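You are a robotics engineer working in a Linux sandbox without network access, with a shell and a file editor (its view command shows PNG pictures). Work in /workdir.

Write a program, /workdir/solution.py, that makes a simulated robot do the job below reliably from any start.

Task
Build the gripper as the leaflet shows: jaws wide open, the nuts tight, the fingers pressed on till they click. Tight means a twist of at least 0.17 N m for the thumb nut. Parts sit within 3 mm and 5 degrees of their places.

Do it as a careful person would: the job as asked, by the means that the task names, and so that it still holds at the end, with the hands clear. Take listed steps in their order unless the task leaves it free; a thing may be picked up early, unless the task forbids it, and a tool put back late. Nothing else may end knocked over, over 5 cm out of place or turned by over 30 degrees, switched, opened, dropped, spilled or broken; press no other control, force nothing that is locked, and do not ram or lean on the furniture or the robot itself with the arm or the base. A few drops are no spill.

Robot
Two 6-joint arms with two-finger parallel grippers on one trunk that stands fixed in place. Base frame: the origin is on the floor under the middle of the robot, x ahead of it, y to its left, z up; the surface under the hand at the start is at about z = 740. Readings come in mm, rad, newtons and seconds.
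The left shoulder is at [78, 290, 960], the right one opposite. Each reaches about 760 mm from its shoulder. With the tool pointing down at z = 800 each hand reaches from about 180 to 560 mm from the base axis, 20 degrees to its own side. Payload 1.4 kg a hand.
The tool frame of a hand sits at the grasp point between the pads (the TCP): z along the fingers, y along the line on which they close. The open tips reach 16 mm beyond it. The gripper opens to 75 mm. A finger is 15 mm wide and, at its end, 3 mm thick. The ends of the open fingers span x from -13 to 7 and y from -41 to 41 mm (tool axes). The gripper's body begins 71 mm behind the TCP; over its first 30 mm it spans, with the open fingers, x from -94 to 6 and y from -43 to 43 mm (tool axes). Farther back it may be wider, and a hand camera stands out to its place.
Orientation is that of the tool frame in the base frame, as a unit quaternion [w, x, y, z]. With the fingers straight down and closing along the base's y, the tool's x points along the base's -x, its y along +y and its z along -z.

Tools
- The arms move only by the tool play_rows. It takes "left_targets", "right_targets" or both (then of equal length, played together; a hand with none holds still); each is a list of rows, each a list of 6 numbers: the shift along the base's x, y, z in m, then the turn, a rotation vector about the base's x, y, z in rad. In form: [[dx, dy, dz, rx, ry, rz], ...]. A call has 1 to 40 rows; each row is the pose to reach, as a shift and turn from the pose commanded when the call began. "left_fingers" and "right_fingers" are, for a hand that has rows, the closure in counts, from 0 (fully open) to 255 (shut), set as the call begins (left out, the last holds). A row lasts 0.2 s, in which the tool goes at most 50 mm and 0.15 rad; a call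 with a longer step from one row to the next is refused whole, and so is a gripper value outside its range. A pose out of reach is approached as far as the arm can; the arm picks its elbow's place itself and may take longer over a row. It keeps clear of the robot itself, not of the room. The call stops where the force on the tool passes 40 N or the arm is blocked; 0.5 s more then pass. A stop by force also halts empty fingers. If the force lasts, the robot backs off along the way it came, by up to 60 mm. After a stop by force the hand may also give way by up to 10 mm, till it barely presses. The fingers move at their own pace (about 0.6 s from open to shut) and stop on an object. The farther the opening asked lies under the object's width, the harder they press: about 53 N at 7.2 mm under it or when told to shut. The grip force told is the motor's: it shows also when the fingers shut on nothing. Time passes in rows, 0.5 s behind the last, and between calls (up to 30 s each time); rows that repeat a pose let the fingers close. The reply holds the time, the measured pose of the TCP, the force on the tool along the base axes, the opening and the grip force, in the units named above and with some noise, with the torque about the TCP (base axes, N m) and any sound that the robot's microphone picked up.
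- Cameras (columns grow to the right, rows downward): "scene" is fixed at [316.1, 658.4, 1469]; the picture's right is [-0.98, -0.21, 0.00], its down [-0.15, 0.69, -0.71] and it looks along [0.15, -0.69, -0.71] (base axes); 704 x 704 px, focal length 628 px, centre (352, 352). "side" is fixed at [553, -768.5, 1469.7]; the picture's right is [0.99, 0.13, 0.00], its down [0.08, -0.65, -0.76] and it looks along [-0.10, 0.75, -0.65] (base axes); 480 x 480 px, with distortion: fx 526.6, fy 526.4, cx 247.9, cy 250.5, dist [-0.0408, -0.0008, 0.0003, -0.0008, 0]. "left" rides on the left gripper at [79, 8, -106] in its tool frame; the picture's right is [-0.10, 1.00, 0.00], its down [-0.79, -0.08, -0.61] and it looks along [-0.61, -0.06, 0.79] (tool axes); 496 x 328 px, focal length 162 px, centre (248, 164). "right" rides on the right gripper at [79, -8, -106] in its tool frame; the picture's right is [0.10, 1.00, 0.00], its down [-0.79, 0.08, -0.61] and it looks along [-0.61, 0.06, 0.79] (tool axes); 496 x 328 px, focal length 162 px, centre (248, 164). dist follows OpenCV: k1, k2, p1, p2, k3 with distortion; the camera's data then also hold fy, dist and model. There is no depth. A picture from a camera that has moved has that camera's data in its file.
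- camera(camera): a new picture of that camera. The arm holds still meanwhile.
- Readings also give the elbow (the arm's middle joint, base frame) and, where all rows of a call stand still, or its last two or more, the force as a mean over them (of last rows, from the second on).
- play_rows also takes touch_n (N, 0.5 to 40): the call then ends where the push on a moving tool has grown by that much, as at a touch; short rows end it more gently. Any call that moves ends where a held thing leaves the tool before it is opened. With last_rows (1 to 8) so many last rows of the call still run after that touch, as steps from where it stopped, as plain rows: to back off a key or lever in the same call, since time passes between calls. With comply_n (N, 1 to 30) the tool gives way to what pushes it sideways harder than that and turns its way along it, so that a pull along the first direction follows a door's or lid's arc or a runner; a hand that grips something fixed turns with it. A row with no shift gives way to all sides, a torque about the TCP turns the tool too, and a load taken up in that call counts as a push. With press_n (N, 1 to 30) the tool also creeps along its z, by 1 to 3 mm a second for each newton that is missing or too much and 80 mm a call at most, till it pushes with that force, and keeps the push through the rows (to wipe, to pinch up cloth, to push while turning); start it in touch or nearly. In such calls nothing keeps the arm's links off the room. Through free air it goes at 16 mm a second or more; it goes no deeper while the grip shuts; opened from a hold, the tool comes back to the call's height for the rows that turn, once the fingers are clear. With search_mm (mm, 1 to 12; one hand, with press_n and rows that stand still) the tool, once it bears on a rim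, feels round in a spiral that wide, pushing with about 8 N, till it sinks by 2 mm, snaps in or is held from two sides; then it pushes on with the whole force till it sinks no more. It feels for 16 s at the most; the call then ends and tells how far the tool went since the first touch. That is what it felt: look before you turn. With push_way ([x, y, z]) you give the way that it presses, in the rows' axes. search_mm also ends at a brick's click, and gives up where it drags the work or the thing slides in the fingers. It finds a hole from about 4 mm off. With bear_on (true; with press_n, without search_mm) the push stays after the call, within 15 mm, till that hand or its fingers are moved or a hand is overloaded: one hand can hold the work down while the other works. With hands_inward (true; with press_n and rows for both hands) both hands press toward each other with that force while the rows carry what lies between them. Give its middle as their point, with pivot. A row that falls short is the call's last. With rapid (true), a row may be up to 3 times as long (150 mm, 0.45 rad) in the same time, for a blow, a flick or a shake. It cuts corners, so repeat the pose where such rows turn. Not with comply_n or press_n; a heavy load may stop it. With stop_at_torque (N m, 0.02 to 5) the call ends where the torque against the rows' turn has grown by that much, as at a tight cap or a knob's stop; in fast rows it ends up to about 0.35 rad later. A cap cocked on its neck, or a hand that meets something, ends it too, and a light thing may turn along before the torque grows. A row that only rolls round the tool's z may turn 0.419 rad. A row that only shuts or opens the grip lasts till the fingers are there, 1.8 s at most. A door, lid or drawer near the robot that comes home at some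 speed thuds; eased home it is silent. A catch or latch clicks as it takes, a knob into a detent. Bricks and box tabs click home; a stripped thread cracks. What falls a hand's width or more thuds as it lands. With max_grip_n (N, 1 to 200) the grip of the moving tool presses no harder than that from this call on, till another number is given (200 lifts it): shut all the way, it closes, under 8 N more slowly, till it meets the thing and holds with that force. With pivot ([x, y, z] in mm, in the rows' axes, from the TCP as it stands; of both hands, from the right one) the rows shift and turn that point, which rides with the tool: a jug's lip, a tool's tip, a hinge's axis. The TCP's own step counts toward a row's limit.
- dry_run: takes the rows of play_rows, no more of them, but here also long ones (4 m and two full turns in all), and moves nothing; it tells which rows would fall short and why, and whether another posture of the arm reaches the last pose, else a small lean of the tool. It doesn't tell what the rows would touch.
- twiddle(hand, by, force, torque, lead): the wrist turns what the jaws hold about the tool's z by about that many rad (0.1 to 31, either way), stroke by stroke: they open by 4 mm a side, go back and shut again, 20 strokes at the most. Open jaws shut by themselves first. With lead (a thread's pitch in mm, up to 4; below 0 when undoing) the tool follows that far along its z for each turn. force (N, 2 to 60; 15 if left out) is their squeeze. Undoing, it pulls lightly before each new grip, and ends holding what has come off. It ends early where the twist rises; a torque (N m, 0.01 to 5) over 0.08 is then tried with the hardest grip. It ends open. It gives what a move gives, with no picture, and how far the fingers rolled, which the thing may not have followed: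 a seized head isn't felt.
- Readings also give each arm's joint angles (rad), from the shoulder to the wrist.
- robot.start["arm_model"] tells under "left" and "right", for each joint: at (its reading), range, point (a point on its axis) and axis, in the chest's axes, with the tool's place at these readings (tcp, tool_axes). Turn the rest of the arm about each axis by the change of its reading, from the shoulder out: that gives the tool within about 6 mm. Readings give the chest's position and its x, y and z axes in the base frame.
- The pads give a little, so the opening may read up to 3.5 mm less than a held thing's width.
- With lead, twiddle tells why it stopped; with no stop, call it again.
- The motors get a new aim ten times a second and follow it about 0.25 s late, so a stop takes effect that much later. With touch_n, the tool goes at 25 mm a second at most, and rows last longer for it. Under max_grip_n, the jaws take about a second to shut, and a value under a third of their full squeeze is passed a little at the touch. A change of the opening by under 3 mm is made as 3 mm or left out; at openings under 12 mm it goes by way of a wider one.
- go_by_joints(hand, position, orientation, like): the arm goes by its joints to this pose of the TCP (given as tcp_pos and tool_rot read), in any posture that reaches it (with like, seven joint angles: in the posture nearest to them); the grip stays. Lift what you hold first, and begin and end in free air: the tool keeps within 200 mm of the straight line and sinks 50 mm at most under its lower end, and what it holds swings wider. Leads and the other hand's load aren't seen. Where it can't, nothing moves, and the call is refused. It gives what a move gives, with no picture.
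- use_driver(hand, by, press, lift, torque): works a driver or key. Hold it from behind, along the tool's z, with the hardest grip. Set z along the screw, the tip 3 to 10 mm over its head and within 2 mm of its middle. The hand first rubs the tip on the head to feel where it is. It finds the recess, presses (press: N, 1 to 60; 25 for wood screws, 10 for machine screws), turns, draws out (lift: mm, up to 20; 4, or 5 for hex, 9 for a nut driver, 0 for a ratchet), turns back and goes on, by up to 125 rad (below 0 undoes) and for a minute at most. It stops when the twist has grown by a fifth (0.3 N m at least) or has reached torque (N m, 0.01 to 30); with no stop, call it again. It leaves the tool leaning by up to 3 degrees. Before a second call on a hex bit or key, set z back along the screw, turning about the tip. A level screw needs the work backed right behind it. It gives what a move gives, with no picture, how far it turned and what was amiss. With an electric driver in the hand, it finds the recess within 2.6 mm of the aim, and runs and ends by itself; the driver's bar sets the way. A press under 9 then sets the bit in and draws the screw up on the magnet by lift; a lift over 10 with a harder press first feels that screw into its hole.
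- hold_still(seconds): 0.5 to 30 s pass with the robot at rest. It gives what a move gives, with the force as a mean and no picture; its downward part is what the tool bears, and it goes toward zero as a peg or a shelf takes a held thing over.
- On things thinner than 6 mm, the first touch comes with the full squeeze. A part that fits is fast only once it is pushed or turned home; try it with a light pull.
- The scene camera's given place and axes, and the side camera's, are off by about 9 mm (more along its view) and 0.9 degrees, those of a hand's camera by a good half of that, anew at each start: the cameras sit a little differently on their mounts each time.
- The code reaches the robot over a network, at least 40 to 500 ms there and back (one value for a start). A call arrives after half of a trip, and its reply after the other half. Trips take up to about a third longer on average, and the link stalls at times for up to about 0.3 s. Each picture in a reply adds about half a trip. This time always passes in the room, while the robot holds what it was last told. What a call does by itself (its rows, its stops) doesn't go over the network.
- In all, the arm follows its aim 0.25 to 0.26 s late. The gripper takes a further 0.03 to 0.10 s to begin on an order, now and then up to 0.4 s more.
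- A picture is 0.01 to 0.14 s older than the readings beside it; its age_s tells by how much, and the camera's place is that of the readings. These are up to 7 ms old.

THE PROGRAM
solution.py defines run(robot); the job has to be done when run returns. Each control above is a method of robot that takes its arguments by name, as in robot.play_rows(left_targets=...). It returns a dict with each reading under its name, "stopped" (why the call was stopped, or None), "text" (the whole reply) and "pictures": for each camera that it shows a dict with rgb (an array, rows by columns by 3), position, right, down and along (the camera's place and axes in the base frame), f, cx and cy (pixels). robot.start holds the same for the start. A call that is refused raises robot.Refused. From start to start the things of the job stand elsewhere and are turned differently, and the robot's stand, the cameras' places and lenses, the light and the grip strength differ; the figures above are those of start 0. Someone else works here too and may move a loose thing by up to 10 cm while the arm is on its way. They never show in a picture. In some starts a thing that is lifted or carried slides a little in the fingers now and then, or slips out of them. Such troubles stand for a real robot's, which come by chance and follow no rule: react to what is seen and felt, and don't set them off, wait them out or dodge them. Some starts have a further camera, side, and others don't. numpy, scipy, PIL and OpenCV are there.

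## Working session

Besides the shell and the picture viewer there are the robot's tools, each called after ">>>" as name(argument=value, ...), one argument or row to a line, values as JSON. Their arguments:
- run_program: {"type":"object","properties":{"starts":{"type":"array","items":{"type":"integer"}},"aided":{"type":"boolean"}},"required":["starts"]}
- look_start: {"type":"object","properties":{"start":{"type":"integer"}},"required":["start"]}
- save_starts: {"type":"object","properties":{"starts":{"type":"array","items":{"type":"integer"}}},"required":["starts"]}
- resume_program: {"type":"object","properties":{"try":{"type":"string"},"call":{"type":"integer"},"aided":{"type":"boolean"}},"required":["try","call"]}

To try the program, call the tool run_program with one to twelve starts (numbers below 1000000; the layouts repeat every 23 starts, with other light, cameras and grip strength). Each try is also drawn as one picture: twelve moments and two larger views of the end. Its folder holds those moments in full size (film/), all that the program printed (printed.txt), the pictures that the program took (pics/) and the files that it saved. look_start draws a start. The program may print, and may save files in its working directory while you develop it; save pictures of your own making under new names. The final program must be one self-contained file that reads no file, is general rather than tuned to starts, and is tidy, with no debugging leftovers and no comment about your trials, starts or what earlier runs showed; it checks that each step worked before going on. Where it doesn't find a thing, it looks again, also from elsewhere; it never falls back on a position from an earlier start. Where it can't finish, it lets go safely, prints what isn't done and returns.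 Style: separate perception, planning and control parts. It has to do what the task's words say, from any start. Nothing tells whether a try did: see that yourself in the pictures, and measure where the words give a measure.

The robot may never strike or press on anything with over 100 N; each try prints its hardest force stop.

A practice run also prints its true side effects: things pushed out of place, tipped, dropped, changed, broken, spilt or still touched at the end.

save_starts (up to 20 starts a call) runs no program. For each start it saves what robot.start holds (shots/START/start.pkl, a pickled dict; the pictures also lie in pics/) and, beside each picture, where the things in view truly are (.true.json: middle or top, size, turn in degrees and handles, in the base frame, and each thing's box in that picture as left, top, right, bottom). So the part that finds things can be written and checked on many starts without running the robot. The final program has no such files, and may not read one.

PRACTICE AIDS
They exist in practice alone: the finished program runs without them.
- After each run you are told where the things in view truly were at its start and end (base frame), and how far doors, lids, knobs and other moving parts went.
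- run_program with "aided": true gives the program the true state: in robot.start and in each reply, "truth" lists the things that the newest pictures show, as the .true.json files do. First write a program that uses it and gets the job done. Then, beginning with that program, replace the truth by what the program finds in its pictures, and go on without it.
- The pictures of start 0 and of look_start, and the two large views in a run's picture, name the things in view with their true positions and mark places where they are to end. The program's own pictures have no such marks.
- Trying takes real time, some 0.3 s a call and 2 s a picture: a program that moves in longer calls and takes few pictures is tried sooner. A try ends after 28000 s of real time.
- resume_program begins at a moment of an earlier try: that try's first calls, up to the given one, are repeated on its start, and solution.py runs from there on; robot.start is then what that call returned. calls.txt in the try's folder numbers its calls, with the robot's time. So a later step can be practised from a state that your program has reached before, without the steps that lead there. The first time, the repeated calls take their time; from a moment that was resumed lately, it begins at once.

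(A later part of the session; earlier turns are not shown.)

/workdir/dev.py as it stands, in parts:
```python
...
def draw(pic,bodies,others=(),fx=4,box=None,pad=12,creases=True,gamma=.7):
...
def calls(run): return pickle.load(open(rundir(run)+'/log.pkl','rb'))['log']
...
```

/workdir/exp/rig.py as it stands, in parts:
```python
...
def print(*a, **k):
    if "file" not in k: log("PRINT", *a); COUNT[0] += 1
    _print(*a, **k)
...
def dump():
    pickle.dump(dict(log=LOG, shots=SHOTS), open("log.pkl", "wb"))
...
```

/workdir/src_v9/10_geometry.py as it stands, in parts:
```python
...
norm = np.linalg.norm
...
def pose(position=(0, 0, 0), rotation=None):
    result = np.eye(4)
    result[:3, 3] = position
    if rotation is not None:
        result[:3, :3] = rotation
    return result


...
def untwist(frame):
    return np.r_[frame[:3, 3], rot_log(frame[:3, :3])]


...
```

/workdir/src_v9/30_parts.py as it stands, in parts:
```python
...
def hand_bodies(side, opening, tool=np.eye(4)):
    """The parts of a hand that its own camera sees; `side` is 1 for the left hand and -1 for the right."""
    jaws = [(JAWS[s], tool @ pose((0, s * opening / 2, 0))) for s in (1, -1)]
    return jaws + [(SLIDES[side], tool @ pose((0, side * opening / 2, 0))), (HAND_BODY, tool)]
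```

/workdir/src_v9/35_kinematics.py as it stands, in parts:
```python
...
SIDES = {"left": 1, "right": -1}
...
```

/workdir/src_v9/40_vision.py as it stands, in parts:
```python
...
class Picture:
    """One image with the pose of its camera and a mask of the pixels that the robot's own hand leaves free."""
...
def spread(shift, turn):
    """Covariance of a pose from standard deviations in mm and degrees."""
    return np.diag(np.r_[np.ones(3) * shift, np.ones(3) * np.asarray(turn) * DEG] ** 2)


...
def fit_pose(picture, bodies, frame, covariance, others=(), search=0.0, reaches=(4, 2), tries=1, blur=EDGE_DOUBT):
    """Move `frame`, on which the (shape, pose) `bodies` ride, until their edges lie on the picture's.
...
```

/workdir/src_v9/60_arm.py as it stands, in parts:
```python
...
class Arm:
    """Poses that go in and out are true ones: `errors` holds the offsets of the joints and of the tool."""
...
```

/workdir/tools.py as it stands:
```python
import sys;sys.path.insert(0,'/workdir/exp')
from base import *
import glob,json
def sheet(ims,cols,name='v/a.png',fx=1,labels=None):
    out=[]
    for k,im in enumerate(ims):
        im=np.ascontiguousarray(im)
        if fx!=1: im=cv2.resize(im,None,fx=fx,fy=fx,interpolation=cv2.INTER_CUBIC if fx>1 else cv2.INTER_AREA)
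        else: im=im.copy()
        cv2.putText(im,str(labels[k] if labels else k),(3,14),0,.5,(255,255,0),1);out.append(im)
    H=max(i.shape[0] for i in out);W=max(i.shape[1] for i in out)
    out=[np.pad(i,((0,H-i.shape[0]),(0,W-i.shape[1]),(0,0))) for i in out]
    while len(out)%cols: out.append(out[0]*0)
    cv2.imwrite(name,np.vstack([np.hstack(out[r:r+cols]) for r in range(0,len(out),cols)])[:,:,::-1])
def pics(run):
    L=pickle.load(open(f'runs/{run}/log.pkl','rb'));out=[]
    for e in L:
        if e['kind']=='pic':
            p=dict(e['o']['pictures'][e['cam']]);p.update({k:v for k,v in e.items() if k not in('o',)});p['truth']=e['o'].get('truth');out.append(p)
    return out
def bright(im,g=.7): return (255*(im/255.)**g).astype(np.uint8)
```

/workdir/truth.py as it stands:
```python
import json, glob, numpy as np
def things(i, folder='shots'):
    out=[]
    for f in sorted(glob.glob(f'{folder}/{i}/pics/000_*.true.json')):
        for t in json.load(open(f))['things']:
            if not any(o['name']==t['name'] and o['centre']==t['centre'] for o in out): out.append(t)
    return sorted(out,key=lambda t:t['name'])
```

```bash
cd /workdir && grep -E "mount|errors" runs/030_start127/full.txt | cut -c1-170; for r in runs/030_*; do grep -h "mount" $r/full.txt | cut -c6-80 | tr '\n' ' '; echo; done; cat show.py; python3 show.py 030_start127 28 29 z=1.6 c=2
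```

```text
   6 mount left 0.87 [-0.1 -1.9  0.5  0.7  0.3 -0. ]
  11 mount right 0.42 [  3.4  -2.7 -12.9  -0.2  -0.2   0.3]
  41 errors left 6 [  1.5   3.7  -3.  -35.8 -29.5 -37.7   0.9  -1.7  -1.6  -0.1   0.   -0.9] [411.6  80.1   3.1]
  76 errors right 6 [-20.7   1.9   0.5  17.6 -14.3 -53.9   5.5  -2.2  -4.4  -0.6  -0.3  -0.6] [410.7  78.8   3.1]
 141 errors left 6 [  1.1  -2.2   8.8 -37.1 -29.1 -35.4   0.6  -1.5  -1.2  -0.3  -0.1  -0.8] [346.3  24.9  -2.1]
 178 errors right 6 [-16.2   1.4   5.5   9.3 -15.3 -48.7   4.8  -2.4  -5.3  -0.5  -0.1  -0.3] [346.   24.3  -2.1]
mount left 0.87 [-0.1 -1.9  0.5  0.7  0.3 -0. ] mount right 0.42 [  3.4  -2.7 -12.9  -0.2  -0.2   0.3] 
mount left 0.81 [ 1.5 -3.5 -5.   0.1 -0.5 -0.4] mount right 0.91 [-2.  -7.7  6.   0.2  0.7  1.2] STOP 354 play_rows stopped in row 23 (right hand): the torque grew by the a STOP 430 play_rows stopped in row 29 (left hand): the torque grew by the am STOP 505 play_rows stopped in row 27 (right hand): the torque grew by the a STOP 596 play_rows stopped in row 12 (left hand): the torque grew by the am 
mount left 0.85 [  7.5   2.4 -10.1  -0.1   0.5  -0.7] mount right 0.95 [-3.9  4.2  3.2  0.2 -0.2  0.5] STOP 319 play_rows stopped in row 9 (right hand): the torque grew by the am STOP 393 play_rows stopped in row 27 (left hand): the torque grew by the am STOP 477 play_rows stopped in row 3 (right hand): the torque grew by the am STOP 571 play_rows stopped in row 11 (left hand): the torque grew by the am 
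mount left 0.91 [ 4.8  1.5 -4.4  0.7  0.1 -0.3] mount right 0.91 [-2.   2.4 -1.4  0.3 -0.   0.3] STOP 338 play_rows stopped in row 28 (right hand): the torque grew by the a STOP 414 play_rows stopped in row 29 (left hand): the torque grew by the am STOP 523 play_rows stopped in row 25 (right hand): the torque grew by the a STOP 603 play_rows stopped in row 15 (left hand): the torque grew by the am 
mount left 0.87 [ 3.9 -2.3 -4.   0.1  0.2  0. ] mount right 0.8 [-2.2  1.6 -1.1  0.2 -0.3  0.3] STOP 325 play_rows stopped in row 10 (right hand): the torque grew by the a STOP 403 play_rows stopped in row 3 (left hand): the torque grew by the amo STOP 482 play_rows stopped in row 14 (right hand): the torque grew by the a STOP 573 play_rows stopped in row 3 (left hand): the torque grew by the amo 
mount left 0.83 [ 8.6  3.2  0.7 -0.7 -0.2 -0.4] mount right 0.9 [ 2.1 -4.7 -5.2  0.4  0.2  0.8] STOP 323 play_rows stopped in row 8 (right hand): the torque grew by the am STOP 398 play_rows stopped in row 16 (right hand): the torque grew by the a STOP 472 play_rows stopped in row 26 (left hand): the torque grew by the am STOP 548 play_rows stopped in row 5 (left hand): the torque grew by the amo 
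mount left 0.66 [  4.1   0.9 -11.   -0.1   0.   -0.7] mount right 0.89 [-7.7 -0.2 -2.  -0.2  0.2  0.4] STOP 304 play_rows stopped in row 26 (right hand): the torque grew by the a STOP 384 play_rows stopped in row 3 (right hand): the torque grew by the am STOP 459 play_rows stopped in row 23 (left hand): the torque grew by the am STOP 553 play_rows stopped in row 4 (left hand): the torque grew by the amo 
mount left 0.82 [ 5.8 -1.4 -3.6  0.1  0.   0. ] mount right 0.81 [-2.1  6.3  6.1 -0.2 -0.3  0.2] STOP 315 play_rows stopped in row 10 (right hand): the torque grew by the a STOP 395 play_rows stopped in row 17 (right hand): the torque grew by the a STOP 485 play_rows stopped in row 10 (left hand): the torque grew by the am STOP 573 play_rows stopped in row 26 (left hand): the torque grew by the am 
mount left 0.76 [-2.7 -5.  -3.3  0.  -0.2 -0.3] mount right 0.94 [-9.7  1.5  9.2  0.3 -0.1  0.4] STOP 345 play_rows stopped in row 24 (right hand): the torque grew by the a STOP 422 play_rows stopped in row 12 (left hand): the torque grew by the am STOP 501 play_rows stopped in row 9 (right hand): the torque grew by the am STOP 592 play_rows stopped in row 13 (left hand): the torque grew by the am 
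mount left 0.75 [-7.7 -1.4 -2.3 -0.2 -0.1 -0.5] mount right 0.9 [ 5.2  2.8 -1.2 -0.4  0.1  0.5] STOP 301 play_rows stopped in row 27 (right hand): the torque grew by the a STOP 383 play_rows stopped in row 19 (right hand): the torque grew by the a STOP 456 play_rows stopped in row 26 (left hand): the torque grew by the am STOP 532 play_rows stopped in row 4 (left hand): the torque grew by the amo 
mount left 0.71 [  0.5  -5.2 -10.6   0.4  -0.2  -0.1] mount right 0.9 [ 1.2 -4.   2.5  0.2  0.   0.6] STOP 299 play_rows stopped in row 11 (left hand): the torque grew by the am STOP 389 play_rows stopped in row 26 (right hand): the torque grew by the a STOP 466 play_rows stopped in row 4 (left hand): the torque grew by the amo STOP 551 play_rows stopped in row 25 (right hand): the torque grew by the a 
mount left 0.81 [ 2.9  2.4  0.8  0.1  0.  -0.9] mount right 0.88 [ 6.1 -0.3 -8.9  0.3  0.1  0.4] STOP 305 play_rows stopped in row 30 (right hand): the torque grew by the a STOP 384 play_rows stopped in row 13 (left hand): the torque grew by the am STOP 472 play_rows stopped in row 11 (left hand): the torque grew by the am STOP 563 play_rows stopped in row 3 (right hand): the torque grew by the am 
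# show.py run idx... [z=zoom] [c=cols] [raw] [box=x0,y0,x1,y1]
from dev import *
o=dict(a.split('=') for a in sys.argv[2:] if '=' in a);S=shots(sys.argv[1]);ims=[];I=[int(a) for a in sys.argv[2:] if a.lstrip('-').isdigit()]
for i in I:
    s=S[i];p=s['pic'];H,W=p.free.shape;box=eval(o.get('box',f'0,0,{W},{H}'));z=float(o.get('z',1.5))
    ims.append(draw(p,s['B'],fx=z,box=box,creases=False) if 'raw' not in sys.argv else cv2.resize(bright(p.rgb[box[1]:box[3],box[0]:box[2]]),None,fx=z,fy=z,interpolation=cv2.INTER_CUBIC))
sheet(ims,min(len(I),int(o.get('c',2))),labels=[f"{i} {S.S[i]['tag']} {S.S[i]['time']:.0f}" for i in I])
```

View /workdir/v/a.png

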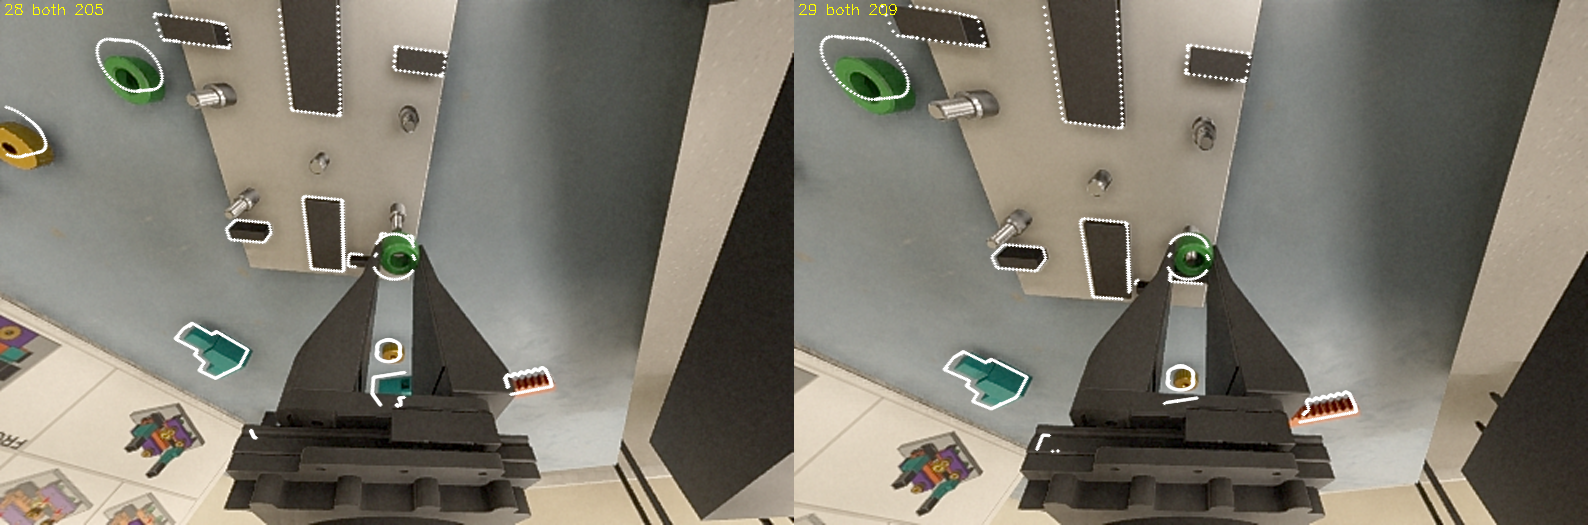

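```bash
cd /workdir && sed -n '1,241p' src/40_vision.py; grep -n "def hand_bodies" -B22 -A12 src/30_parts.py | cut -d- -f2- | cut -c1-220; ls runs/030_start127/pics | head -6
```

```text
# ======================================================================================
# Perception, part 1: pictures, and fitting a shape's edges to them.
# ======================================================================================

# For each coloured material: its hue, the hue's tolerance and the least saturation that tells it from table and plate.
HUES = {"green": (115, 28, 0.16), "yellow": (43, 13, 0.22), "brass": (30, 26, 0.22), "orange": (16, 14, 0.22),
        "purple": (278, 28, 0.1), "teal": (172, 22, 0.2)}
# Blur makes things look smaller than they are, by about so many pixels all round.
EDGE_BIAS, EDGE_DOUBT = -0.33, 0.15
TABLE_TINT = np.array([0.93, 1.0, 1.04], np.float32)


def camera_pose(data):
    axes = np.array([data["right"], data["down"], data["along"]], float).T
    return pose(data["position"], Rotation.from_matrix(axes).as_matrix())


class Picture:
    """One image with the pose of its camera and a mask of the pixels that the robot's own hand leaves free."""

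    def __init__(self, data, camera, arm=None):
        self.rgb = data["rgb"].astype(np.float32)
        self.f, self.centre = data["f"], np.array([data["cx"], data["cy"]]) - 0.5
        self.camera, self.arm = camera, arm
        self.free = np.ones(self.rgb.shape[:2], np.uint8)
        self.hand, self._maps = [], {}
        coarse = self.rgb[::4, ::4].reshape(-1, 3) + 1
        bluish = coarse[(coarse[:, 2] > 1.01 * coarse[:, 0]) & (coarse[:, 0] > 0.7 * coarse[:, 2])
                        & (coarse[:, 1] > coarse[:, 0]) & (coarse[:, 1] > 40)]
        table = np.median(bluish, axis=0) if len(bluish) > 200 else np.median(coarse) * TABLE_TINT
        self.balance = (TABLE_TINT / table).astype(np.float32)

    def project(self, points):
        local = apply(inverse(self.camera), points)
        return self.centre + self.f * local[..., :2] / np.maximum(local[..., 2:], 1e-3)

    def rays(self, pixels):
        flat = (np.asarray(pixels, float) - self.centre) / self.f
        return np.concatenate([flat, np.ones(flat.shape[:-1] + (1,))], -1) @ self.camera[:3, :3].T

    def on_plane(self, pixels, z):
        rays, eye = self.rays(pixels), self.camera[:3, 3]
        return eye + rays * ((z - eye[2]) / np.minimum(rays[..., 2:], -1e-3))

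    def usable(self, pixels, border=3):
        height, width = self.free.shape
        u, v = np.clip(pixels[..., 0], -1, width), np.clip(pixels[..., 1], -1, height)
        inside = (u >= border) & (u < width - 1 - border) & (v >= border) & (v < height - 1 - border)
        return inside & (self.free[np.rint(v * inside).astype(int), np.rint(u * inside).astype(int)] > 0)

    def likeness(self, material):
        """How much each pixel looks like the material, from 0 to 1."""
        if material not in self._maps:
            if "hsv" not in self._maps:
                self._maps["hsv"] = cv2.cvtColor(cv2.GaussianBlur(self.rgb, (0, 0), 0.5) * self.balance, cv2.COLOR_RGB2HSV)
            hue, saturation, value = cv2.split(self._maps["hsv"])
            if material in HUES:
                middle, width, pale = HUES[material]
                away = np.abs((hue - middle + 180) % 360 - 180)
                found = ramp(away, 1.3 * width, 0.7 * width) * ramp(saturation, pale, 1.9 * pale) * ramp(saturation * value, 0.04, 0.1)
            elif material == "paper":
                found = ramp(value, 1.05, 1.35) * ramp(np.abs((hue + 150) % 360 - 180), 90, 60)
            elif material == "table":
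                found = ramp(value, 1.5, 1.3) * ramp(value, 0.3, 0.45) * ramp(saturation, 0.32, 0.22)
            else:
                found = ramp(value, 0.62, 0.36) * ramp(saturation * value, 0.16, 0.09)
            self._maps[material] = found.astype(np.float32)
        return self._maps[material]


def lookup(image, pixels):
    """Bilinear samples of an image at an array of pixels (rows x columns x 2)."""
    return cv2.remap(image, pixels.astype(np.float32), None, cv2.INTER_LINEAR, borderMode=cv2.BORDER_REPLICATE)


class Outline:
    """The visible edge samples of some bodies in a picture. Normals point away from the body's own material."""

    def __init__(self, picture, bodies, others=(), creases=False):
        eye, rows, index = picture.camera[:3, 3], [], []
        for number, (shape, frame) in enumerate(bodies):
            local = shape.outline(apply(inverse(frame), eye))
            rows.append(np.c_[apply(frame, local[:, :3]), local[:, 3:6] @ frame[:3, :3].T, local[:, 6]])
            index.append(np.c_[np.full(len(local), number), np.arange(len(local))])
        rows, index = np.concatenate(rows), np.concatenate(index)
        scene = list(bodies) + list(others) + picture.hand
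        keep = picture.usable(picture.project(rows[:, :3])) & (rows[:, 6] != MATERIAL["steel"])
        rows, index = rows[keep], index[keep]
        keep = cast_rays(scene, eye, rows[:, :3] - eye, 0.15)[0] > 1
        rows, index = rows[keep], index[keep]
        pixels = picture.project(rows[:, :3])
        tangents = picture.project(rows[:, :3] + 0.1 * rows[:, 3:6]) - pixels
        stretch = norm(tangents, axis=1) + 1e-9
        normals = np.c_[tangents[:, 1], -tangents[:, 0]] / stretch[:, None]
        sides = np.concatenate([pixels - 0.9 * normals, pixels + 0.9 * normals])
        _, material, facing, _ = cast_rays(scene, eye, picture.rays(sides))
        material, facing = material.reshape(2, -1), facing.reshape(2, -1, 3)
        own, rim = rows[:, 6].astype(int), rows[:, 6] < 0
        own[rim] = material[0, rim]
        inside = material == own
        normals[inside[1] & ~inside[0]] *= -1
        beyond = np.where(inside[0], material[1], material[0])
        contour = (inside[0] != inside[1]) & ~((own == MATERIAL["dark"]) & (beyond == MATERIAL["gripper"]))
        crease = inside.all(0) & (rim | ((facing[0] * facing[1]).sum(1) < 0.6)) & (own > MATERIAL["dark"])
        plate = own == MATERIAL["plate"]
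        crease |= plate & ~rim & (contour | ((facing[0] * facing[1]).sum(1) < 0.6))
        contour &= ~plate
        keep = contour | (crease & creases)
        self.points, self.pixels, self.normals = rows[keep, :3], pixels[keep], normals[keep]
        self.material, self.contour, self.index = own[keep], contour[keep], index[keep]
        self.weight = np.minimum(1, 10 * stretch[keep])

    def __len__(self):
        return len(self.points)

    def _likeness(self, picture, pixels):
        result = np.zeros(pixels.shape[:2], np.float32)
        for material in np.unique(self.material):
            rows = self.material == material
            result[rows] = lookup(picture.likeness(MATERIALS[material]), pixels[rows])
        return result

    def shade(self, picture):
        """For each sample: how dark it is on both sides, so that an edge might not show."""
        return lookup(picture.likeness("dark"), self.pixels[:, None] + np.array([-1.5, 1.5])[:, None] * self.normals[:, None]).min(1)

    def best_shifts(self, picture, motion, reach, count):
        """The shifts, at most `reach` pixels, after which the material lies just inside the outline and not outside it.

        `motion` tells how each sample moves with a shift (samples x 2 x 2)."""
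        stride = 1.0 if reach < 6 else 1.5
        steps = np.arange(-int(reach / stride), int(reach / stride) + 1) * stride
        shifts = np.stack(np.meshgrid(steps, steps), -1).reshape(-1, 2)
        moved, normals = self.pixels[:, None] + (motion @ shifts.T).transpose(0, 2, 1), self.normals[:, None]
        contrast = self._likeness(picture, moved - 1.5 * normals) - self._likeness(picture, moved + 2 * normals)
        weight = self.weight * self.contour
        score = weight @ contrast / (weight.sum() + 1e-6) - 0.04 * (shifts ** 2).sum(1) / reach ** 2
        around = cv2.dilate(np.float32(score).reshape(len(steps), -1), np.ones((3, 3))).ravel()
        peaks = np.flatnonzero((np.float32(score) >= around) & (score >= score.max() - 0.3 * abs(score.max())))
        return shifts[peaks[np.argsort(-score[peaks])[:count]]]

    def candidates(self, picture, reach):
        """Up to three edges along each sample's normal: their offsets in pixels and their credibility."""
        offsets = np.arange(-reach - 2, reach + 2.01, 0.5)
        line = self.pixels[:, None] + offsets[None, :, None] * self.normals[:, None]
        along = np.c_[-self.normals[:, 1], self.normals[:, 0]][:, None] * 0.7
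        profile = (lookup(picture.rgb, line - along) + lookup(picture.rgb, line) + lookup(picture.rgb, line + along)) / 3
        profile = (profile[:, :-2] + 2 * profile[:, 1:-1] + profile[:, 2:]) / 4
        slope = norm(profile[:, 2:] - profile[:, :-2], axis=2)
        left, middle, right = slope[:, 1:-3], slope[:, 2:-2], slope[:, 3:-1]
        like, chroma = self._likeness(picture, line), np.ptp(profile * picture.balance, axis=2) + 0.01
        inner, outer = like[:, 1:-7], like[:, 7:-1]
        farther = self._likeness(picture, line[:, 7:-1] + 1.5 * self.normals[:, None])
        bare = np.minimum(outer, np.maximum(farther, chroma[:, 6:] / chroma[:, :-6]))
        plain = (self.material <= MATERIAL["dark"])[:, None]
        level = profile.sum(2) + 15
        darker = ramp(level[:, 6:] / level[:, :-6], 1.15, 1.7) * (0.3 + 0.7 * inner)
        fitting = np.where(plain, darker, ramp(inner - bare, 0.1, 0.6))
        fitting = np.where(self.contour[:, None], fitting, 0.5 * np.maximum(inner, outer))
        # Glare and shade can hide the colours, so from close by any edge counts a little.
        floor = 0.35 if reach <= 3 else 0.1
        score = (floor + (1 - floor) * fitting) * ramp(middle, 5, 16) * ((middle >= left) & (middle > right))
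        place = offsets[4:-4] + 0.25 * (left - right) / np.minimum(left - 2 * middle + right, -1e-6)
        order = np.argsort(-score, axis=1)[:, :3]
        return np.take_along_axis(place, order, 1), np.take_along_axis(score, order, 1)


def look_at(picture, shape, frame, others):
    """The share of a body that the picture can show, and how much that share looks like the body's material."""
    corners = apply(frame, shape.corners)
    if apply(inverse(picture.camera), corners)[:, 2].min() < 20:
        return 0.0, 0.0
    eye, pixels = picture.camera[:3, 3], picture.project(corners)
    grid = np.stack(np.meshgrid(*np.linspace(pixels.min(0), pixels.max(0), 24).T), -1).reshape(-1, 2)
    grid = grid[cast_rays([(shape, frame)], eye, picture.rays(grid), 1.0)[3] == 0]
    seen = picture.usable(grid) & (cast_rays([(shape, frame)] + list(others) + picture.hand, eye, picture.rays(grid))[3] == 0)
    if not seen.any():
        return 0.0, 0.0
    return seen.mean(), lookup(picture.likeness(shape.material), grid[seen][None]).mean()


class Fit:
    """Result of `fit_pose`: the pose, its covariance in its own axes, and the shares of the contour and of the creases that agree."""

    def __init__(self, frame, covariance, agreement=0.0, samples=0, detail=0.0):
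        self.pose, self.covariance, self.agreement, self.samples, self.detail = frame, covariance, agreement, samples, detail

    def good(self, agreement=0.6, samples=12):
        return self.agreement >= agreement and self.samples >= samples


def spread(shift, turn):
    """Covariance of a pose from standard deviations in mm and degrees."""
    return np.diag(np.r_[np.ones(3) * shift, np.ones(3) * np.asarray(turn) * DEG] ** 2)


def pixel_jacobian(picture, frame, points):
    """How the pixels of points that ride on `frame` move with a twist in the frame's axes (points x 2 x 6)."""
    to_camera = inverse(picture.camera) @ frame
    local = apply(inverse(frame), points)
    seen = apply(to_camera, local)
    shift = picture.f / seen[:, 2, None, None] * (to_camera[:2, :3] - (seen[:, :2] / seen[:, 2:])[:, :, None] * to_camera[2, :3])
    return np.concatenate([shift, np.cross(local[:, None], shift)], 2)


def refine_pose(picture, bodies, frame, start, prior, others, reaches):
    for reach in reaches:
        outline = Outline(picture, [(shape, frame @ offset) for shape, offset in bodies], others, creases=reach <= 2)
        if len(outline) < 6:
            return Fit(start, np.linalg.inv(prior)[:6, :6])
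        places, scores = outline.candidates(picture, reach)
        jacobian = np.c_[np.einsum("nij,ni->nj", pixel_jacobian(picture, frame, outline.points), outline.normals), outline.contour]
        drift, step, rows = np.r_[untwist(inverse(start) @ frame), -EDGE_BIAS], np.zeros(7), np.arange(len(outline))
        trust = 4.0 / (1 + len(outline) / 350)
        for width in np.r_[np.geomspace(0.7 * reach, 0.45, 7), 0.45]:
            misses = places - (jacobian @ step)[:, None]
            votes = scores / (1 + (misses / width) ** 2) ** 2
            best = votes.argmax(1)
            weight = votes[rows, best] * outline.weight * trust
            information = prior + jacobian.T @ (jacobian * weight[:, None])
            step = np.linalg.solve(information, jacobian.T @ (weight * places[rows, best]) - prior @ drift)
        frame = frame @ twist(step[:6])
    agrees, contour = ((np.abs(misses) < 0.8) & (scores > 0.25)).any(1), outline.contour
    counts = np.where(agrees, 1, 1 - 0.7 * outline.shade(picture))
    agreement, detail = (agrees[rows].sum() / (counts[rows].sum() + 1e-6) for rows in (contour, ~contour))
    return Fit(frame, np.linalg.inv(information)[:6, :6], agreement, contour.sum(), detail)


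def fit_pose(picture, bodies, frame, covariance, others=(), search=0.0, reaches=(4, 2), tries=1, blur=EDGE_DOUBT):
    """Move `frame`, on which the (shape, pose) `bodies` ride, until their edges lie on the picture's.

    With `search`, the fit starts from the `tries` best places within so many pixels."""
    prior, seeds = np.linalg.inv(block_diag(covariance, blur ** 2)), [frame]
    if search:
        outline = Outline(picture, [(shape, frame @ offset) for shape, offset in bodies], others)
        if len(outline) >= 6:
            jacobian = pixel_jacobian(picture, frame, outline.points)[..., :3]
            mean = jacobian.mean(0)
            gain = covariance[:3, :3] @ mean.T @ np.linalg.inv(mean @ covariance[:3, :3] @ mean.T + 0.25 * np.eye(2))
            seeds = [frame @ pose(gain @ shift) for shift in outline.best_shifts(picture, jacobian @ gain, search, tries)]
    return max((refine_pose(picture, bodies, seed, frame, prior, others, reaches) for seed in seeds), key=lambda fit: fit.agreement)
    "nut": [pose((x, y, 30.7)) for x, y in STUDS],
}
BEARERS = {"finger": ("rack", pose((-46, 12.5, 20))), "pad": ("finger", pose((0, 12, 38.2)))}


def turns(count):
    return [pose(rotation=rot_z(2 * math.pi * i / count)) for i in range(count)]


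def flipped(kind):
    """The pose, in a part's frame, of the same part turned upside down."""
    return pose((0, 0, SHAPES[kind].high[2]), UPSIDE_DOWN)


# The turns in a part's own frame after which it is the same part.
SYMMETRIES = {kind: turns(count) for kind, count in dict(palm=2, wheel=24, pinion=12, rack=1, keeper=2, nut=24, finger=1, pad=2).items()}

JAWS = {side: make_jaw(side) for side in (1, -1)}
SLIDES = {side: Shape("gripper", 2.5).box(-30, 6, *sorted((23.8 * side, -34.8 * side)), -69.7, -63.1).finish() for side in (1, -1)}
HAND_BODY = Shape("steel").box(-94, -2, -60, 60, -125, -72).finish()


137:def hand_bodies(side, opening, tool=np.eye(4)):
    """The parts of a hand that its own camera sees; `side` is 1 for the left hand and -1 for the right."""
    jaws = [(JAWS[s], tool @ pose((0, s * opening / 2, 0))) for s in (1, -1)]
    return jaws + [(SLIDES[side], tool @ pose((0, side * opening / 2, 0))), (HAND_BODY, tool)]


000_left.json
000_left.png
000_right.json
000_right.png
000_scene.json
000_scene.png
```

```bash
cd /workdir && ls runs/030_start127/pics | sed -n '7,14p'; cat runs/030_start127/pics/000_right.json; head -8 runs/030_start127/calls.txt; grep -h " mount [lr]" runs/02[2358]*/full.txt | awk '{print $4}' | sort -n | head -12 | tr '\n' ' '; cat fake.py
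```

```text
000_side.json
000_side.png
004_left.json
004_left.png
008_right.json
008_right.png
009_scene.json
009_scene.png
{"position": [233.3, -540.9, 1065.1], "right": [-0.0833, 0.9964, -0.0148], "down": [0.7853, 0.0749, 0.6146], "along": [0.6135, 0.0396, -0.7887], "f": 162.1, "cx": 248.0, "cy": 164.0, "age_s": 0.039}1 0.9 s go_by_joints
2 5.5 s play_rows
3 5.9 s camera
4 7.2 s go_by_joints
5 10.7 s play_rows
6 11.2 s camera
7 12.0 s camera
8 18.4 s play_rows
0.64 0.71 0.72 0.72 0.72 0.72 0.72 0.73 0.74 0.75 0.8 0.81 """A crude stand-in for the robot: ideal motion, pictures from the start; only to catch coding slips."""
import pickle,sys,numpy as np,importlib.util,os
sys.path.insert(0,'/workdir');sys.path.insert(0,'/workdir/exp')
import base
from truth import things
class Fake:
    class Refused(Exception): pass
    def __init__(s,i):
        s.start=pickle.load(open(f'/workdir/shots/{i}/start.pkl','rb'));s.start['truth']=things(i,'/workdir/shots');s.o=dict(s.start);s.T={h:base.readT(s.o,h) for h in base.SH};s.t=0
    def rep(s):
        for h,T in s.T.items(): s.o[h+'_joint angles']=base.raw(h,base.ik(h,T));s.o[h+'_tcp_pos']=list(T[:3,3])
        s.o['time_s']=s.t;s.o['stopped']=None;return {k:v for k,v in s.o.items() if k!='pictures'}
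    def go_by_joints(s,hand,position,orientation): s.T[hand]=base.pose(base.quat(orientation),position);return s.rep()
    def camera(s,camera): return dict(pictures=s.start['pictures'])
    def play_rows(s,**k):
        for h in s.T:
            if h+'_targets' in k:
                r=np.array(k[h+'_targets'][-1]);T=s.T[h];s.T[h]=base.pose(base.expm(r[3:])@T[:3,:3],T[:3,3]+1000*r[:3]);s.t+=.5+.2*len(k[h+'_targets'])
                if h+'_fingers' in k: s.o[h+'_grip_width']=max(20,75*(1-k[h+'_fingers']/255))
        return s.rep()
if __name__=='__main__':
    sp=importlib.util.spec_from_file_location('s','/workdir/solution.py');m=importlib.util.module_from_spec(sp);sp.loader.exec_module(m)
    os.makedirs('/tmp/f',exist_ok=True);os.chdir('/tmp/f');m.run(Fake(int(sys.argv[1])))
```

```bash
cd /workdir && cat > t76.py <<'E'
# mount fits on all runs' pictures
from dev import *
import os,time
from PIL import Image
def log(*a): pass
def load(run):
    L=calls(run);out=[]
    for name,side in SIDES.items():
        fs=sorted(glob.glob(f'{run}/pics/*_{name}.png'))
        c=next(c for c in L if c['name']=='camera' and c['kw']['camera']==name);prev=[d for d in L if d['n']<c['n'] and name+'_grip_width' in d['o']][-1]['o']
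        d=json.load(open(fs[1][:-3]+'json'));d['rgb']=np.array(Image.open(fs[1]).convert('RGB'))
        class R: start=dict(prev,pictures={name:d})
        arm=Arm(R,name);out.append((run[-12:],name,side,d,arm.mount,arm.opening))
    return out
if __name__=='__main__':
    data=[x for run in sorted(glob.glob('/workdir/runs/02[2358]_*')+glob.glob('/workdir/runs/030_*')) for x in load(run)]
    pickle.dump(data,open('v/mounts.pkl','wb'));print(len(data))
    run,name,side,d,mount,op=[x for x in data if x[0].endswith('127') and x[1]=='right'][0]
    picture, bodies = Picture(d, mount), hand_bodies(side, op)
    axes = np.eye(6)
    axes[:3, :3], axes[:3, 3:] = mount[:3, :3], np.cross(np.eye(3), mount[:3, 3])
    prior = axes @ spread((3, 3, 6), 0.35) @ axes.T
    res=[]
    for depth in range(-18,19,3):
        t=time.time();f=fit_pose(picture, bodies, pose(mount[:3, 2] * depth), prior, search=16, reaches=(8, 5, 3));f2=fit_pose(picture,bodies,f.pose,prior,reaches=(3,3))
        print(depth,round(f.agreement,2),round(f2.agreement,2),untwist(f2.pose)*(1,1,1,57,57,57),mount[:3,:3].T@f2.pose[:3,3],round(time.time()-t,1));res.append(f2)
    best=max(res,key=lambda f:f.agreement)
    ims=[draw(picture,[(s,f.pose@o) for s,o in bodies],fx=2.2,box=(60,100,436,328),creases=False) for f in (best,res[6])]
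    sheet(ims,2)
E
python3 t76.py
```

```text
120
-18 0.23 0.26 [ 13.698  -6.57  -18.094  -0.242   0.122   0.359] [ -5.314  -0.027 -23.02 ] 0.1
-15 0.28 0.3 [ 7.771 -3.48  -9.912 -0.302  0.09   0.286] [ -2.769  -0.216 -12.769] 0.1
-12 0.37 0.39 [  0.33   -2.087 -12.59   -0.397  -0.171   0.356] [ -2.037   7.366 -10.226] 0.1
-9 0.38 0.83 [-4.119  0.624 -7.634 -0.305 -0.143  0.347] [ 0.265  7.983 -3.442] 0.1
-6 0.42 0.86 [-4.109  0.635 -7.643 -0.246 -0.127  0.336] [ 0.276  7.981 -3.454] 0.0
-3 0.52 0.86 [-4.117  0.654 -7.637 -0.251 -0.148  0.381] [ 0.294  7.985 -3.444] 0.0
0 0.28 0.28 [-4.502  4.289 14.488 -0.361  0.229  0.102] [ 3.859 -5.114 14.405] 0.0
3 0.25 0.25 [-5.659  4.966 16.314 -0.333  0.236  0.113] [ 4.429 -5.287 16.591] 0.1
6 0.41 0.39 [-11.289   4.487   5.201  -0.578   0.1     0.195] [ 3.465  5.95  11.279] 0.1
9 0.36 0.37 [-5.766  2.182 -6.815 -0.335 -0.282  0.066] [ 1.67   8.876 -1.699] 0.1
12 0.43 0.43 [-8.993  3.225  1.472 -0.506  0.067  0.259] [2.416 6.364 6.863] 0.1
15 0.39 0.41 [-12.532   5.158   6.943  -0.573   0.046   0.219] [ 4.022  5.896 13.451] 0.0
18 0.41 0.42 [-13.534   5.654   8.556  -0.561   0.043   0.183] [ 4.425  5.72  15.363] 0.1
```

View /workdir/v/a.png

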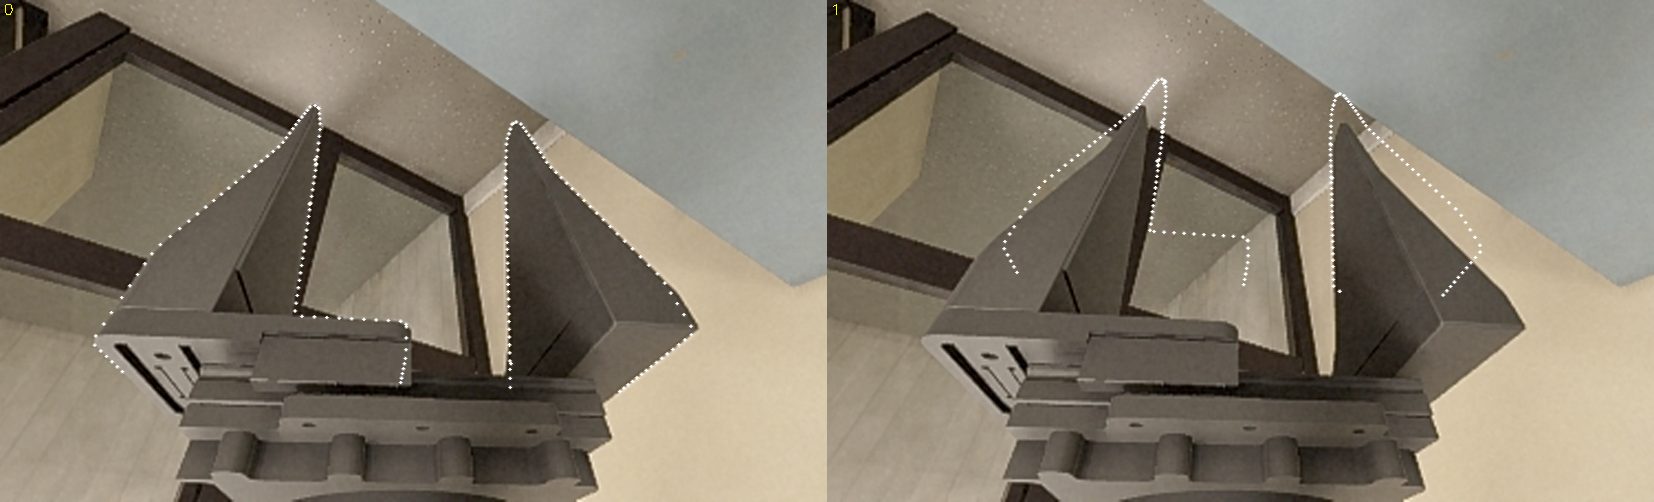

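```bash
cd /workdir && cat > t77.py <<'E'
from dev import *
import os,time
from PIL import Image
def log(*a): pass
data=pickle.load(open('v/mounts.pkl','rb'))
def prior_of(mount):
    axes = np.eye(6)
    axes[:3, :3], axes[:3, 3:] = mount[:3, :3], np.cross(np.eye(3), mount[:3, 3])
    return axes @ spread((3, 3, 6), 0.35) @ axes.T
def old(d,mount,side,op):
    picture, bodies,prior = Picture(d, mount), hand_bodies(side, op),prior_of(mount)
    tries = [fit_pose(picture, bodies, pose(mount[:3, 2] * depth), prior, search=16, reaches=(8, 5, 3)) for depth in range(-12, 13, 6)]
    return fit_pose(picture, bodies, max(tries, key=lambda fit: fit.agreement).pose, prior, reaches=(3, 3))
def new(d,mount,side,op):
    picture, bodies,prior = Picture(d, mount), hand_bodies(side, op),prior_of(mount)
    seeds=[pose(mount[:3,:3]@s) for s in itertools.product((-6,0,6),(-8,-4,0,4,8),(-12,-4,4,12))]
    tries = sorted((fit_pose(picture, bodies, seed, prior, search=6, reaches=(8, 5, 3)) for seed in seeds),key=lambda f:-f.agreement)
    fits=[fit_pose(picture, bodies, t.pose, prior, reaches=(3, 3)) for t in tries[:6]]
    f=max(fits,key=lambda f:f.agreement);f.n=sum(norm((t.pose-f.pose)[:3,3])<2.5 for t in tries);return f
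out=[]
for run,name,side,d,mount,op in data[int(sys.argv[1])::2]:
    rd=glob.glob('/workdir/runs/*'+run.strip('/'))[-1]
    s=json.load(open(f'{rd}/pics/000_{name}.json'));s['rgb']=np.array(Image.open(f'{rd}/pics/000_{name}.png').convert('RGB'))
    t=time.time();a,b,c=old(d,mount,side,op),new(d,mount,side,op),new(s,mount,side,75.)
    out.append((run,name,mount,a.pose,b.pose,c.pose,a.agreement,b.agreement,c.agreement,b.n,c.n,time.time()-t))
pickle.dump(out,open(f'v/mo{sys.argv[1]}.pkl','wb'))
E
(python3 t77.py 0 & python3 t77.py 1; wait); python3 - <<'E'
from dev import *
O=pickle.load(open('v/mo0.pkl','rb'))+pickle.load(open('v/mo1.pkl','rb'))
P=np.array([0,0,10.5,1])
d=lambda A,B,m:m[:3,:3].T@((A-B)@P)[:3]
ab=np.array([d(o[3],o[4],o[2]) for o in O]);bc=np.array([d(o[4],o[5],o[2]) for o in O])
print('old-new',np.median(np.abs(ab),0),'parked-start mean',bc.mean(0),'sd',bc.std(0),'time',np.mean([o[-1] for o in O]))
print('agreements',[np.percentile([o[i] for o in O],[0,5,50]).round(2) for i in (6,7,8)],'hits',[np.percentile([o[i] for o in O],[0,5,50]) for i in (9,10)])
for o,x,y in zip(O,ab,bc):
    if norm(x)>.7 or norm(y)>1.1 or min(o[6:9])<.7: print(o[0],o[1],np.round(o[6:9],2),o[9:11],x,y)
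E
```

```text
old-new [0.004 0.01  0.006] parked-start mean [-0.003  0.003  0.042] sd [0.063 0.12  0.217] time 4.480313209692637
agreements [array([0.43, 0.72, 0.87]), array([0.64, 0.73, 0.88]), array([0.75, 0.81, 0.91])] hits [array([ 6.  , 17.95, 31.  ]), array([18.  , 23.95, 36.  ])]
/022_start87 left [0.64 0.64 0.79] (np.int64(24), np.int64(30)) [ 0.006  0.015 -0.002] [-0.171 -0.171 -0.131]
/023_start94 left [0.81 0.82 0.83] (np.int64(50), np.int64(53)) [ 0.148  0.774 -1.566] [-0.121 -0.688  1.585]
030_start129 left [0.82 0.86 0.82] (np.int64(29), np.int64(32)) [ 0.159  0.799 -1.481] [-0.179 -0.782  1.534]
030_start134 left [0.66 0.66 0.81] (np.int64(30), np.int64(31)) [0. 0. 0.] [-0.091  0.041  0.293]
025_start108 right [0.76 0.84 0.9 ] (np.int64(17), np.int64(51)) [ 0.022 -1.02   1.683] [-0.07  -0.039 -0.144]
030_start127 right [0.43 0.87 0.87] (np.int64(6), np.int64(29)) [ 2.185 -1.617 10.295] [-0.099 -0.072 -0.114]
```

```bash
cd /workdir && grep -B6 -A12 -m1 "TROUBLE .*File\|TROUBLE [a-z]" runs/030_start127/full.txt | cut -c1-170; grep -c . runs/030_start127/full.txt; grep -n "IndexError" -B4 runs/030_start127/full.txt | grep -v "\^" | cut -c1-150 | head -30
```

```text
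 407 peck [-7.1 -1.7 20.   0.1  2.9 -0.1] [-1.4 -1.7  6.2] [7.  0.3 0. ]
 407 palm right 0.93 265 [ 0.86 -0.36 -0.16 -0.04 -0.08 -0.01]
 407 load 0.45 88 0.0 [ 2.  -0.   0.2  0.   0.1 -0. ]
 407 slid? 0.75 79 [  4.8   0.1  -0.5   0.  -61.3   0. ]
 407 pic 54 both
 407 seen [-4.  -2.  13.5  0.2 64.1 -0. ]
 407 TROUBLE final else self.put_down(move.goal)
           ~~~~~~~~~~~^^^^^^^^^^^^^^^^^^^^^^^^^^^
  File "solution.py", line 2171, in insert
    for place, seat in self.pecks(place):
                       ~~~~~~~~~~^^^^^^^
  File "solution.py", line 2114, in pecks
    self.check(arm.land(shifted(target, -drift), clear - rim, beyond=arm.overtravel()), arm)
               ~~~~~~~~^^^^^^^^^^^^^^^^^^^^^^^^^^^^^^^^^^^^^^^^^^^^^^^^^^^^^^^^^^^^^^^
  File "solution.py", line 1723, in land
    lead_in = self.line(above, step=12) * int(lift > 2) + self.line(self.place_of(path[0]), above)
                                                                                  ~~~~^^^
IndexError: list index out of range

615
279-  File "solution.py", line 1723, in land
280-    lead_in = self.line(above, step=12) * int(lift > 2) + self.line(self.place_of(path[0]), above)
282:IndexError: list index out of range
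--
319-  File "solution.py", line 1723, in land
320-    lead_in = self.line(above, step=12) * int(lift > 2) + self.line(self.place_of(path[0]), above)
322:IndexError: list index out of range
--
422-  File "solution.py", line 1723, in land
423-    lead_in = self.line(above, step=12) * int(lift > 2) + self.line(self.place_of(path[0]), above)
425:IndexError: list index out of range
--
504-  File "solution.py", line 1723, in land
505-    lead_in = self.line(above, step=12) * int(lift > 2) + self.line(self.place_of(path[0]), above)
507:IndexError: list index out of range
--
542-  File "solution.py", line 1723, in land
543-    lead_in = self.line(above, step=12) * int(lift > 2) + self.line(self.place_of(path[0]), above)
545:IndexError: list index out of range
```

```bash
cd /workdir && grep -n -B22 -A14 -m1 "TROUBLE" <(awk '$1+0>1500' runs/030_start131/full.txt | grep -v "pic \|checkpoint") | cut -d- -f2- | cut -c1-165; echo ....; grep -B8 -A6 "STOP.*force" runs/030_start136/full.txt | grep -v "pic \|checkpoint" | cut -c1-165
```

```text
1675 fitted nut 0.98 90 1.0 0.94 [-0.31 -0.27 -0.51  0.14 -0.2  -0.  ]
1680 back [ 1.9 -0.3  2.4 -0.1 -0.3 -0. ]
1689 stroke 32.76 [-0.9 -0.9  1.6] [ 0.8 -0.5  6.7] [-0.08 -0.05  0.04] 22.6
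1694 back [-2.3 -1.4  0.1 -0.1 -0.1 -0.6]
1706 stroke 32.19 [ 1.3  1.1 -1.5] [ 0.5 -0.8  3.3] [-0.09 -0.02  0.05] 22.9
1711 back [-0.4 -2.9  2.1 -0.5 -0.3 -1.1]
1722 stroke 31.62 [ 2.3  1.3 -0.1] [ 0.9 -0.6  5.5] [-0.15  0.03  0.06] 22.9
1727 back [-0.6 -3.5  0.9 -0.3 -0.1 -1. ]
1737 stroke 31.04 [ 2.5  1.3 -1.5] [2.7 0.4 5.1] [-0.09  0.03  0.05] 22.9
1742 back [-0.8 -2.2  0.5 -0.3 -0.  -1. ]
1751 STOP 603 play_rows stopped in row 15 (left hand): the torque grew by the amount asked; the commanded pose is now the measured one
1751 stroke 30.7 [-1.5  0.6 -0.1] [0.3 0.3 0.5] [-0.01  0.05 -0.13] 22.6
1755 back [ 0.54  0.8  -0.05 -0.13  0.01 -0.21]
1762 twists [0.22 0.28 0.36] [ 0.9 -1.3 -2.1] [ 0.8 -1.5  6.6]
1768 palm left 0.86 283 [ 1.2  0.8  0.8 -0.2 -0.3 -0.4]
1768 rack 0.71 224 8.77
1768 rack 0.67 221 8.05
1768 fitted nut 0.94 90 1.0 0.95 [-0.22 -0.07 -0.08 -0.3   0.25 -0.  ]
1768 == finger left 16.57 tilt [35, 55] 16 [372.  264.3 750. ] [440. 305. 740.]
1779 hover [-2.1  0.3 -1.2  0.   0.4  0.3]
1779 part finger 0.96 168 0.75 [-0.9  5.3 -2.8  0.1 -0.1 -0. ]
1783 STOP 618 play_rows stopped in row 10 (left hand): the force on the tool passed its limit at 40 N (the readings are from after the
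72:1783 TROUBLE 
1783 PRINT Trouble with the finger: stopped in row 10 (left hand): the force on the tool passed its limit at 40 N (the readings are from after the stop); the command
1788 == finger left 22.45 tilt [35, 55] 16 [371.  269.6 750. ] [440. 305. 740.]
1795 hover [-0.8  0.4 -1.4 -0.   0.5  0. ]
1795 part finger 0.93 179 0.91 [-0.6  0.1 -3.1  0.2  0.1  0.1]
1800 STOP 625 play_rows stopped in row 10 (left hand): the force on the tool passed its limit at 40 N (the readings are from after the
1800 TROUBLE 
1800 PRINT Trouble with the finger: stopped in row 10 (left hand): the force on the tool passed its limit at 40 N (the readings are from after the stop); the command
1805 == finger left 18.51 tilt [0, 0] 42 [370.4 269.7 750. ] [423.7 180.4 750. ]
1814 hover [-0.68 -0.6   0.27  0.01  0.05 -0.08]
1814 part finger 0.93 192 0.78 [ 0.6  0.6 -1.5  0.1 -0.1 -0.2]
1818 landed [ 0.53 -0.83  0.22] [-0.89 -0.44 -0.23] [ 0.1 -0.3  1.1] 14
1820 closed 41.1 42
1826 hover [ 0.8   0.08  0.86 -0.12 -0.42 -0.21]
1826 load 0.97 150 0.66 [0.03 0.2  0.43 0.02 0.2  0.05]
....
1796 fitted finger 0.89 244 1.0 0.99 [-0.3  0.6  0.2  0.4 -0.1 -2.2]
1796 == pad left 0.11 tilt [0, 0] 24 [478.8 217.  740. ] [359.1  53.3 810.3]
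1801 hover [ 0.4 -0.2  1.9  0.1 -0.2 -0.2]
1801 part pad 1.0 126 0.0 [-1.7 -3.  -1.7 -0.2 -0.2 -0.7]
1804 landed [ 0.79 -0.1   0.52] [-1.  -0.1 -0. ] [-0.1 -1.5  7.7] 14
1805 STOP 688 play_rows stopped in row 1 (left hand): the force on the tool passed its limit at 40 N (the readings are from after the 
1805 closed 22.7 24
1813 hover [-0.7 -0.2 -1.3 -0.1  0.3 -0.1]
1813 palm left 0.83 194 [-1.5  0.6 -0.9 -0.3 -0.  -0. ]
1813 load 0.33 37 0.0 [-1.4 -0.  -0.2  0.   0.2 -0. ]
1813 slid? 0.81 57 [ 1.1  0.   5.7  0.   0.3 -0.1]
```

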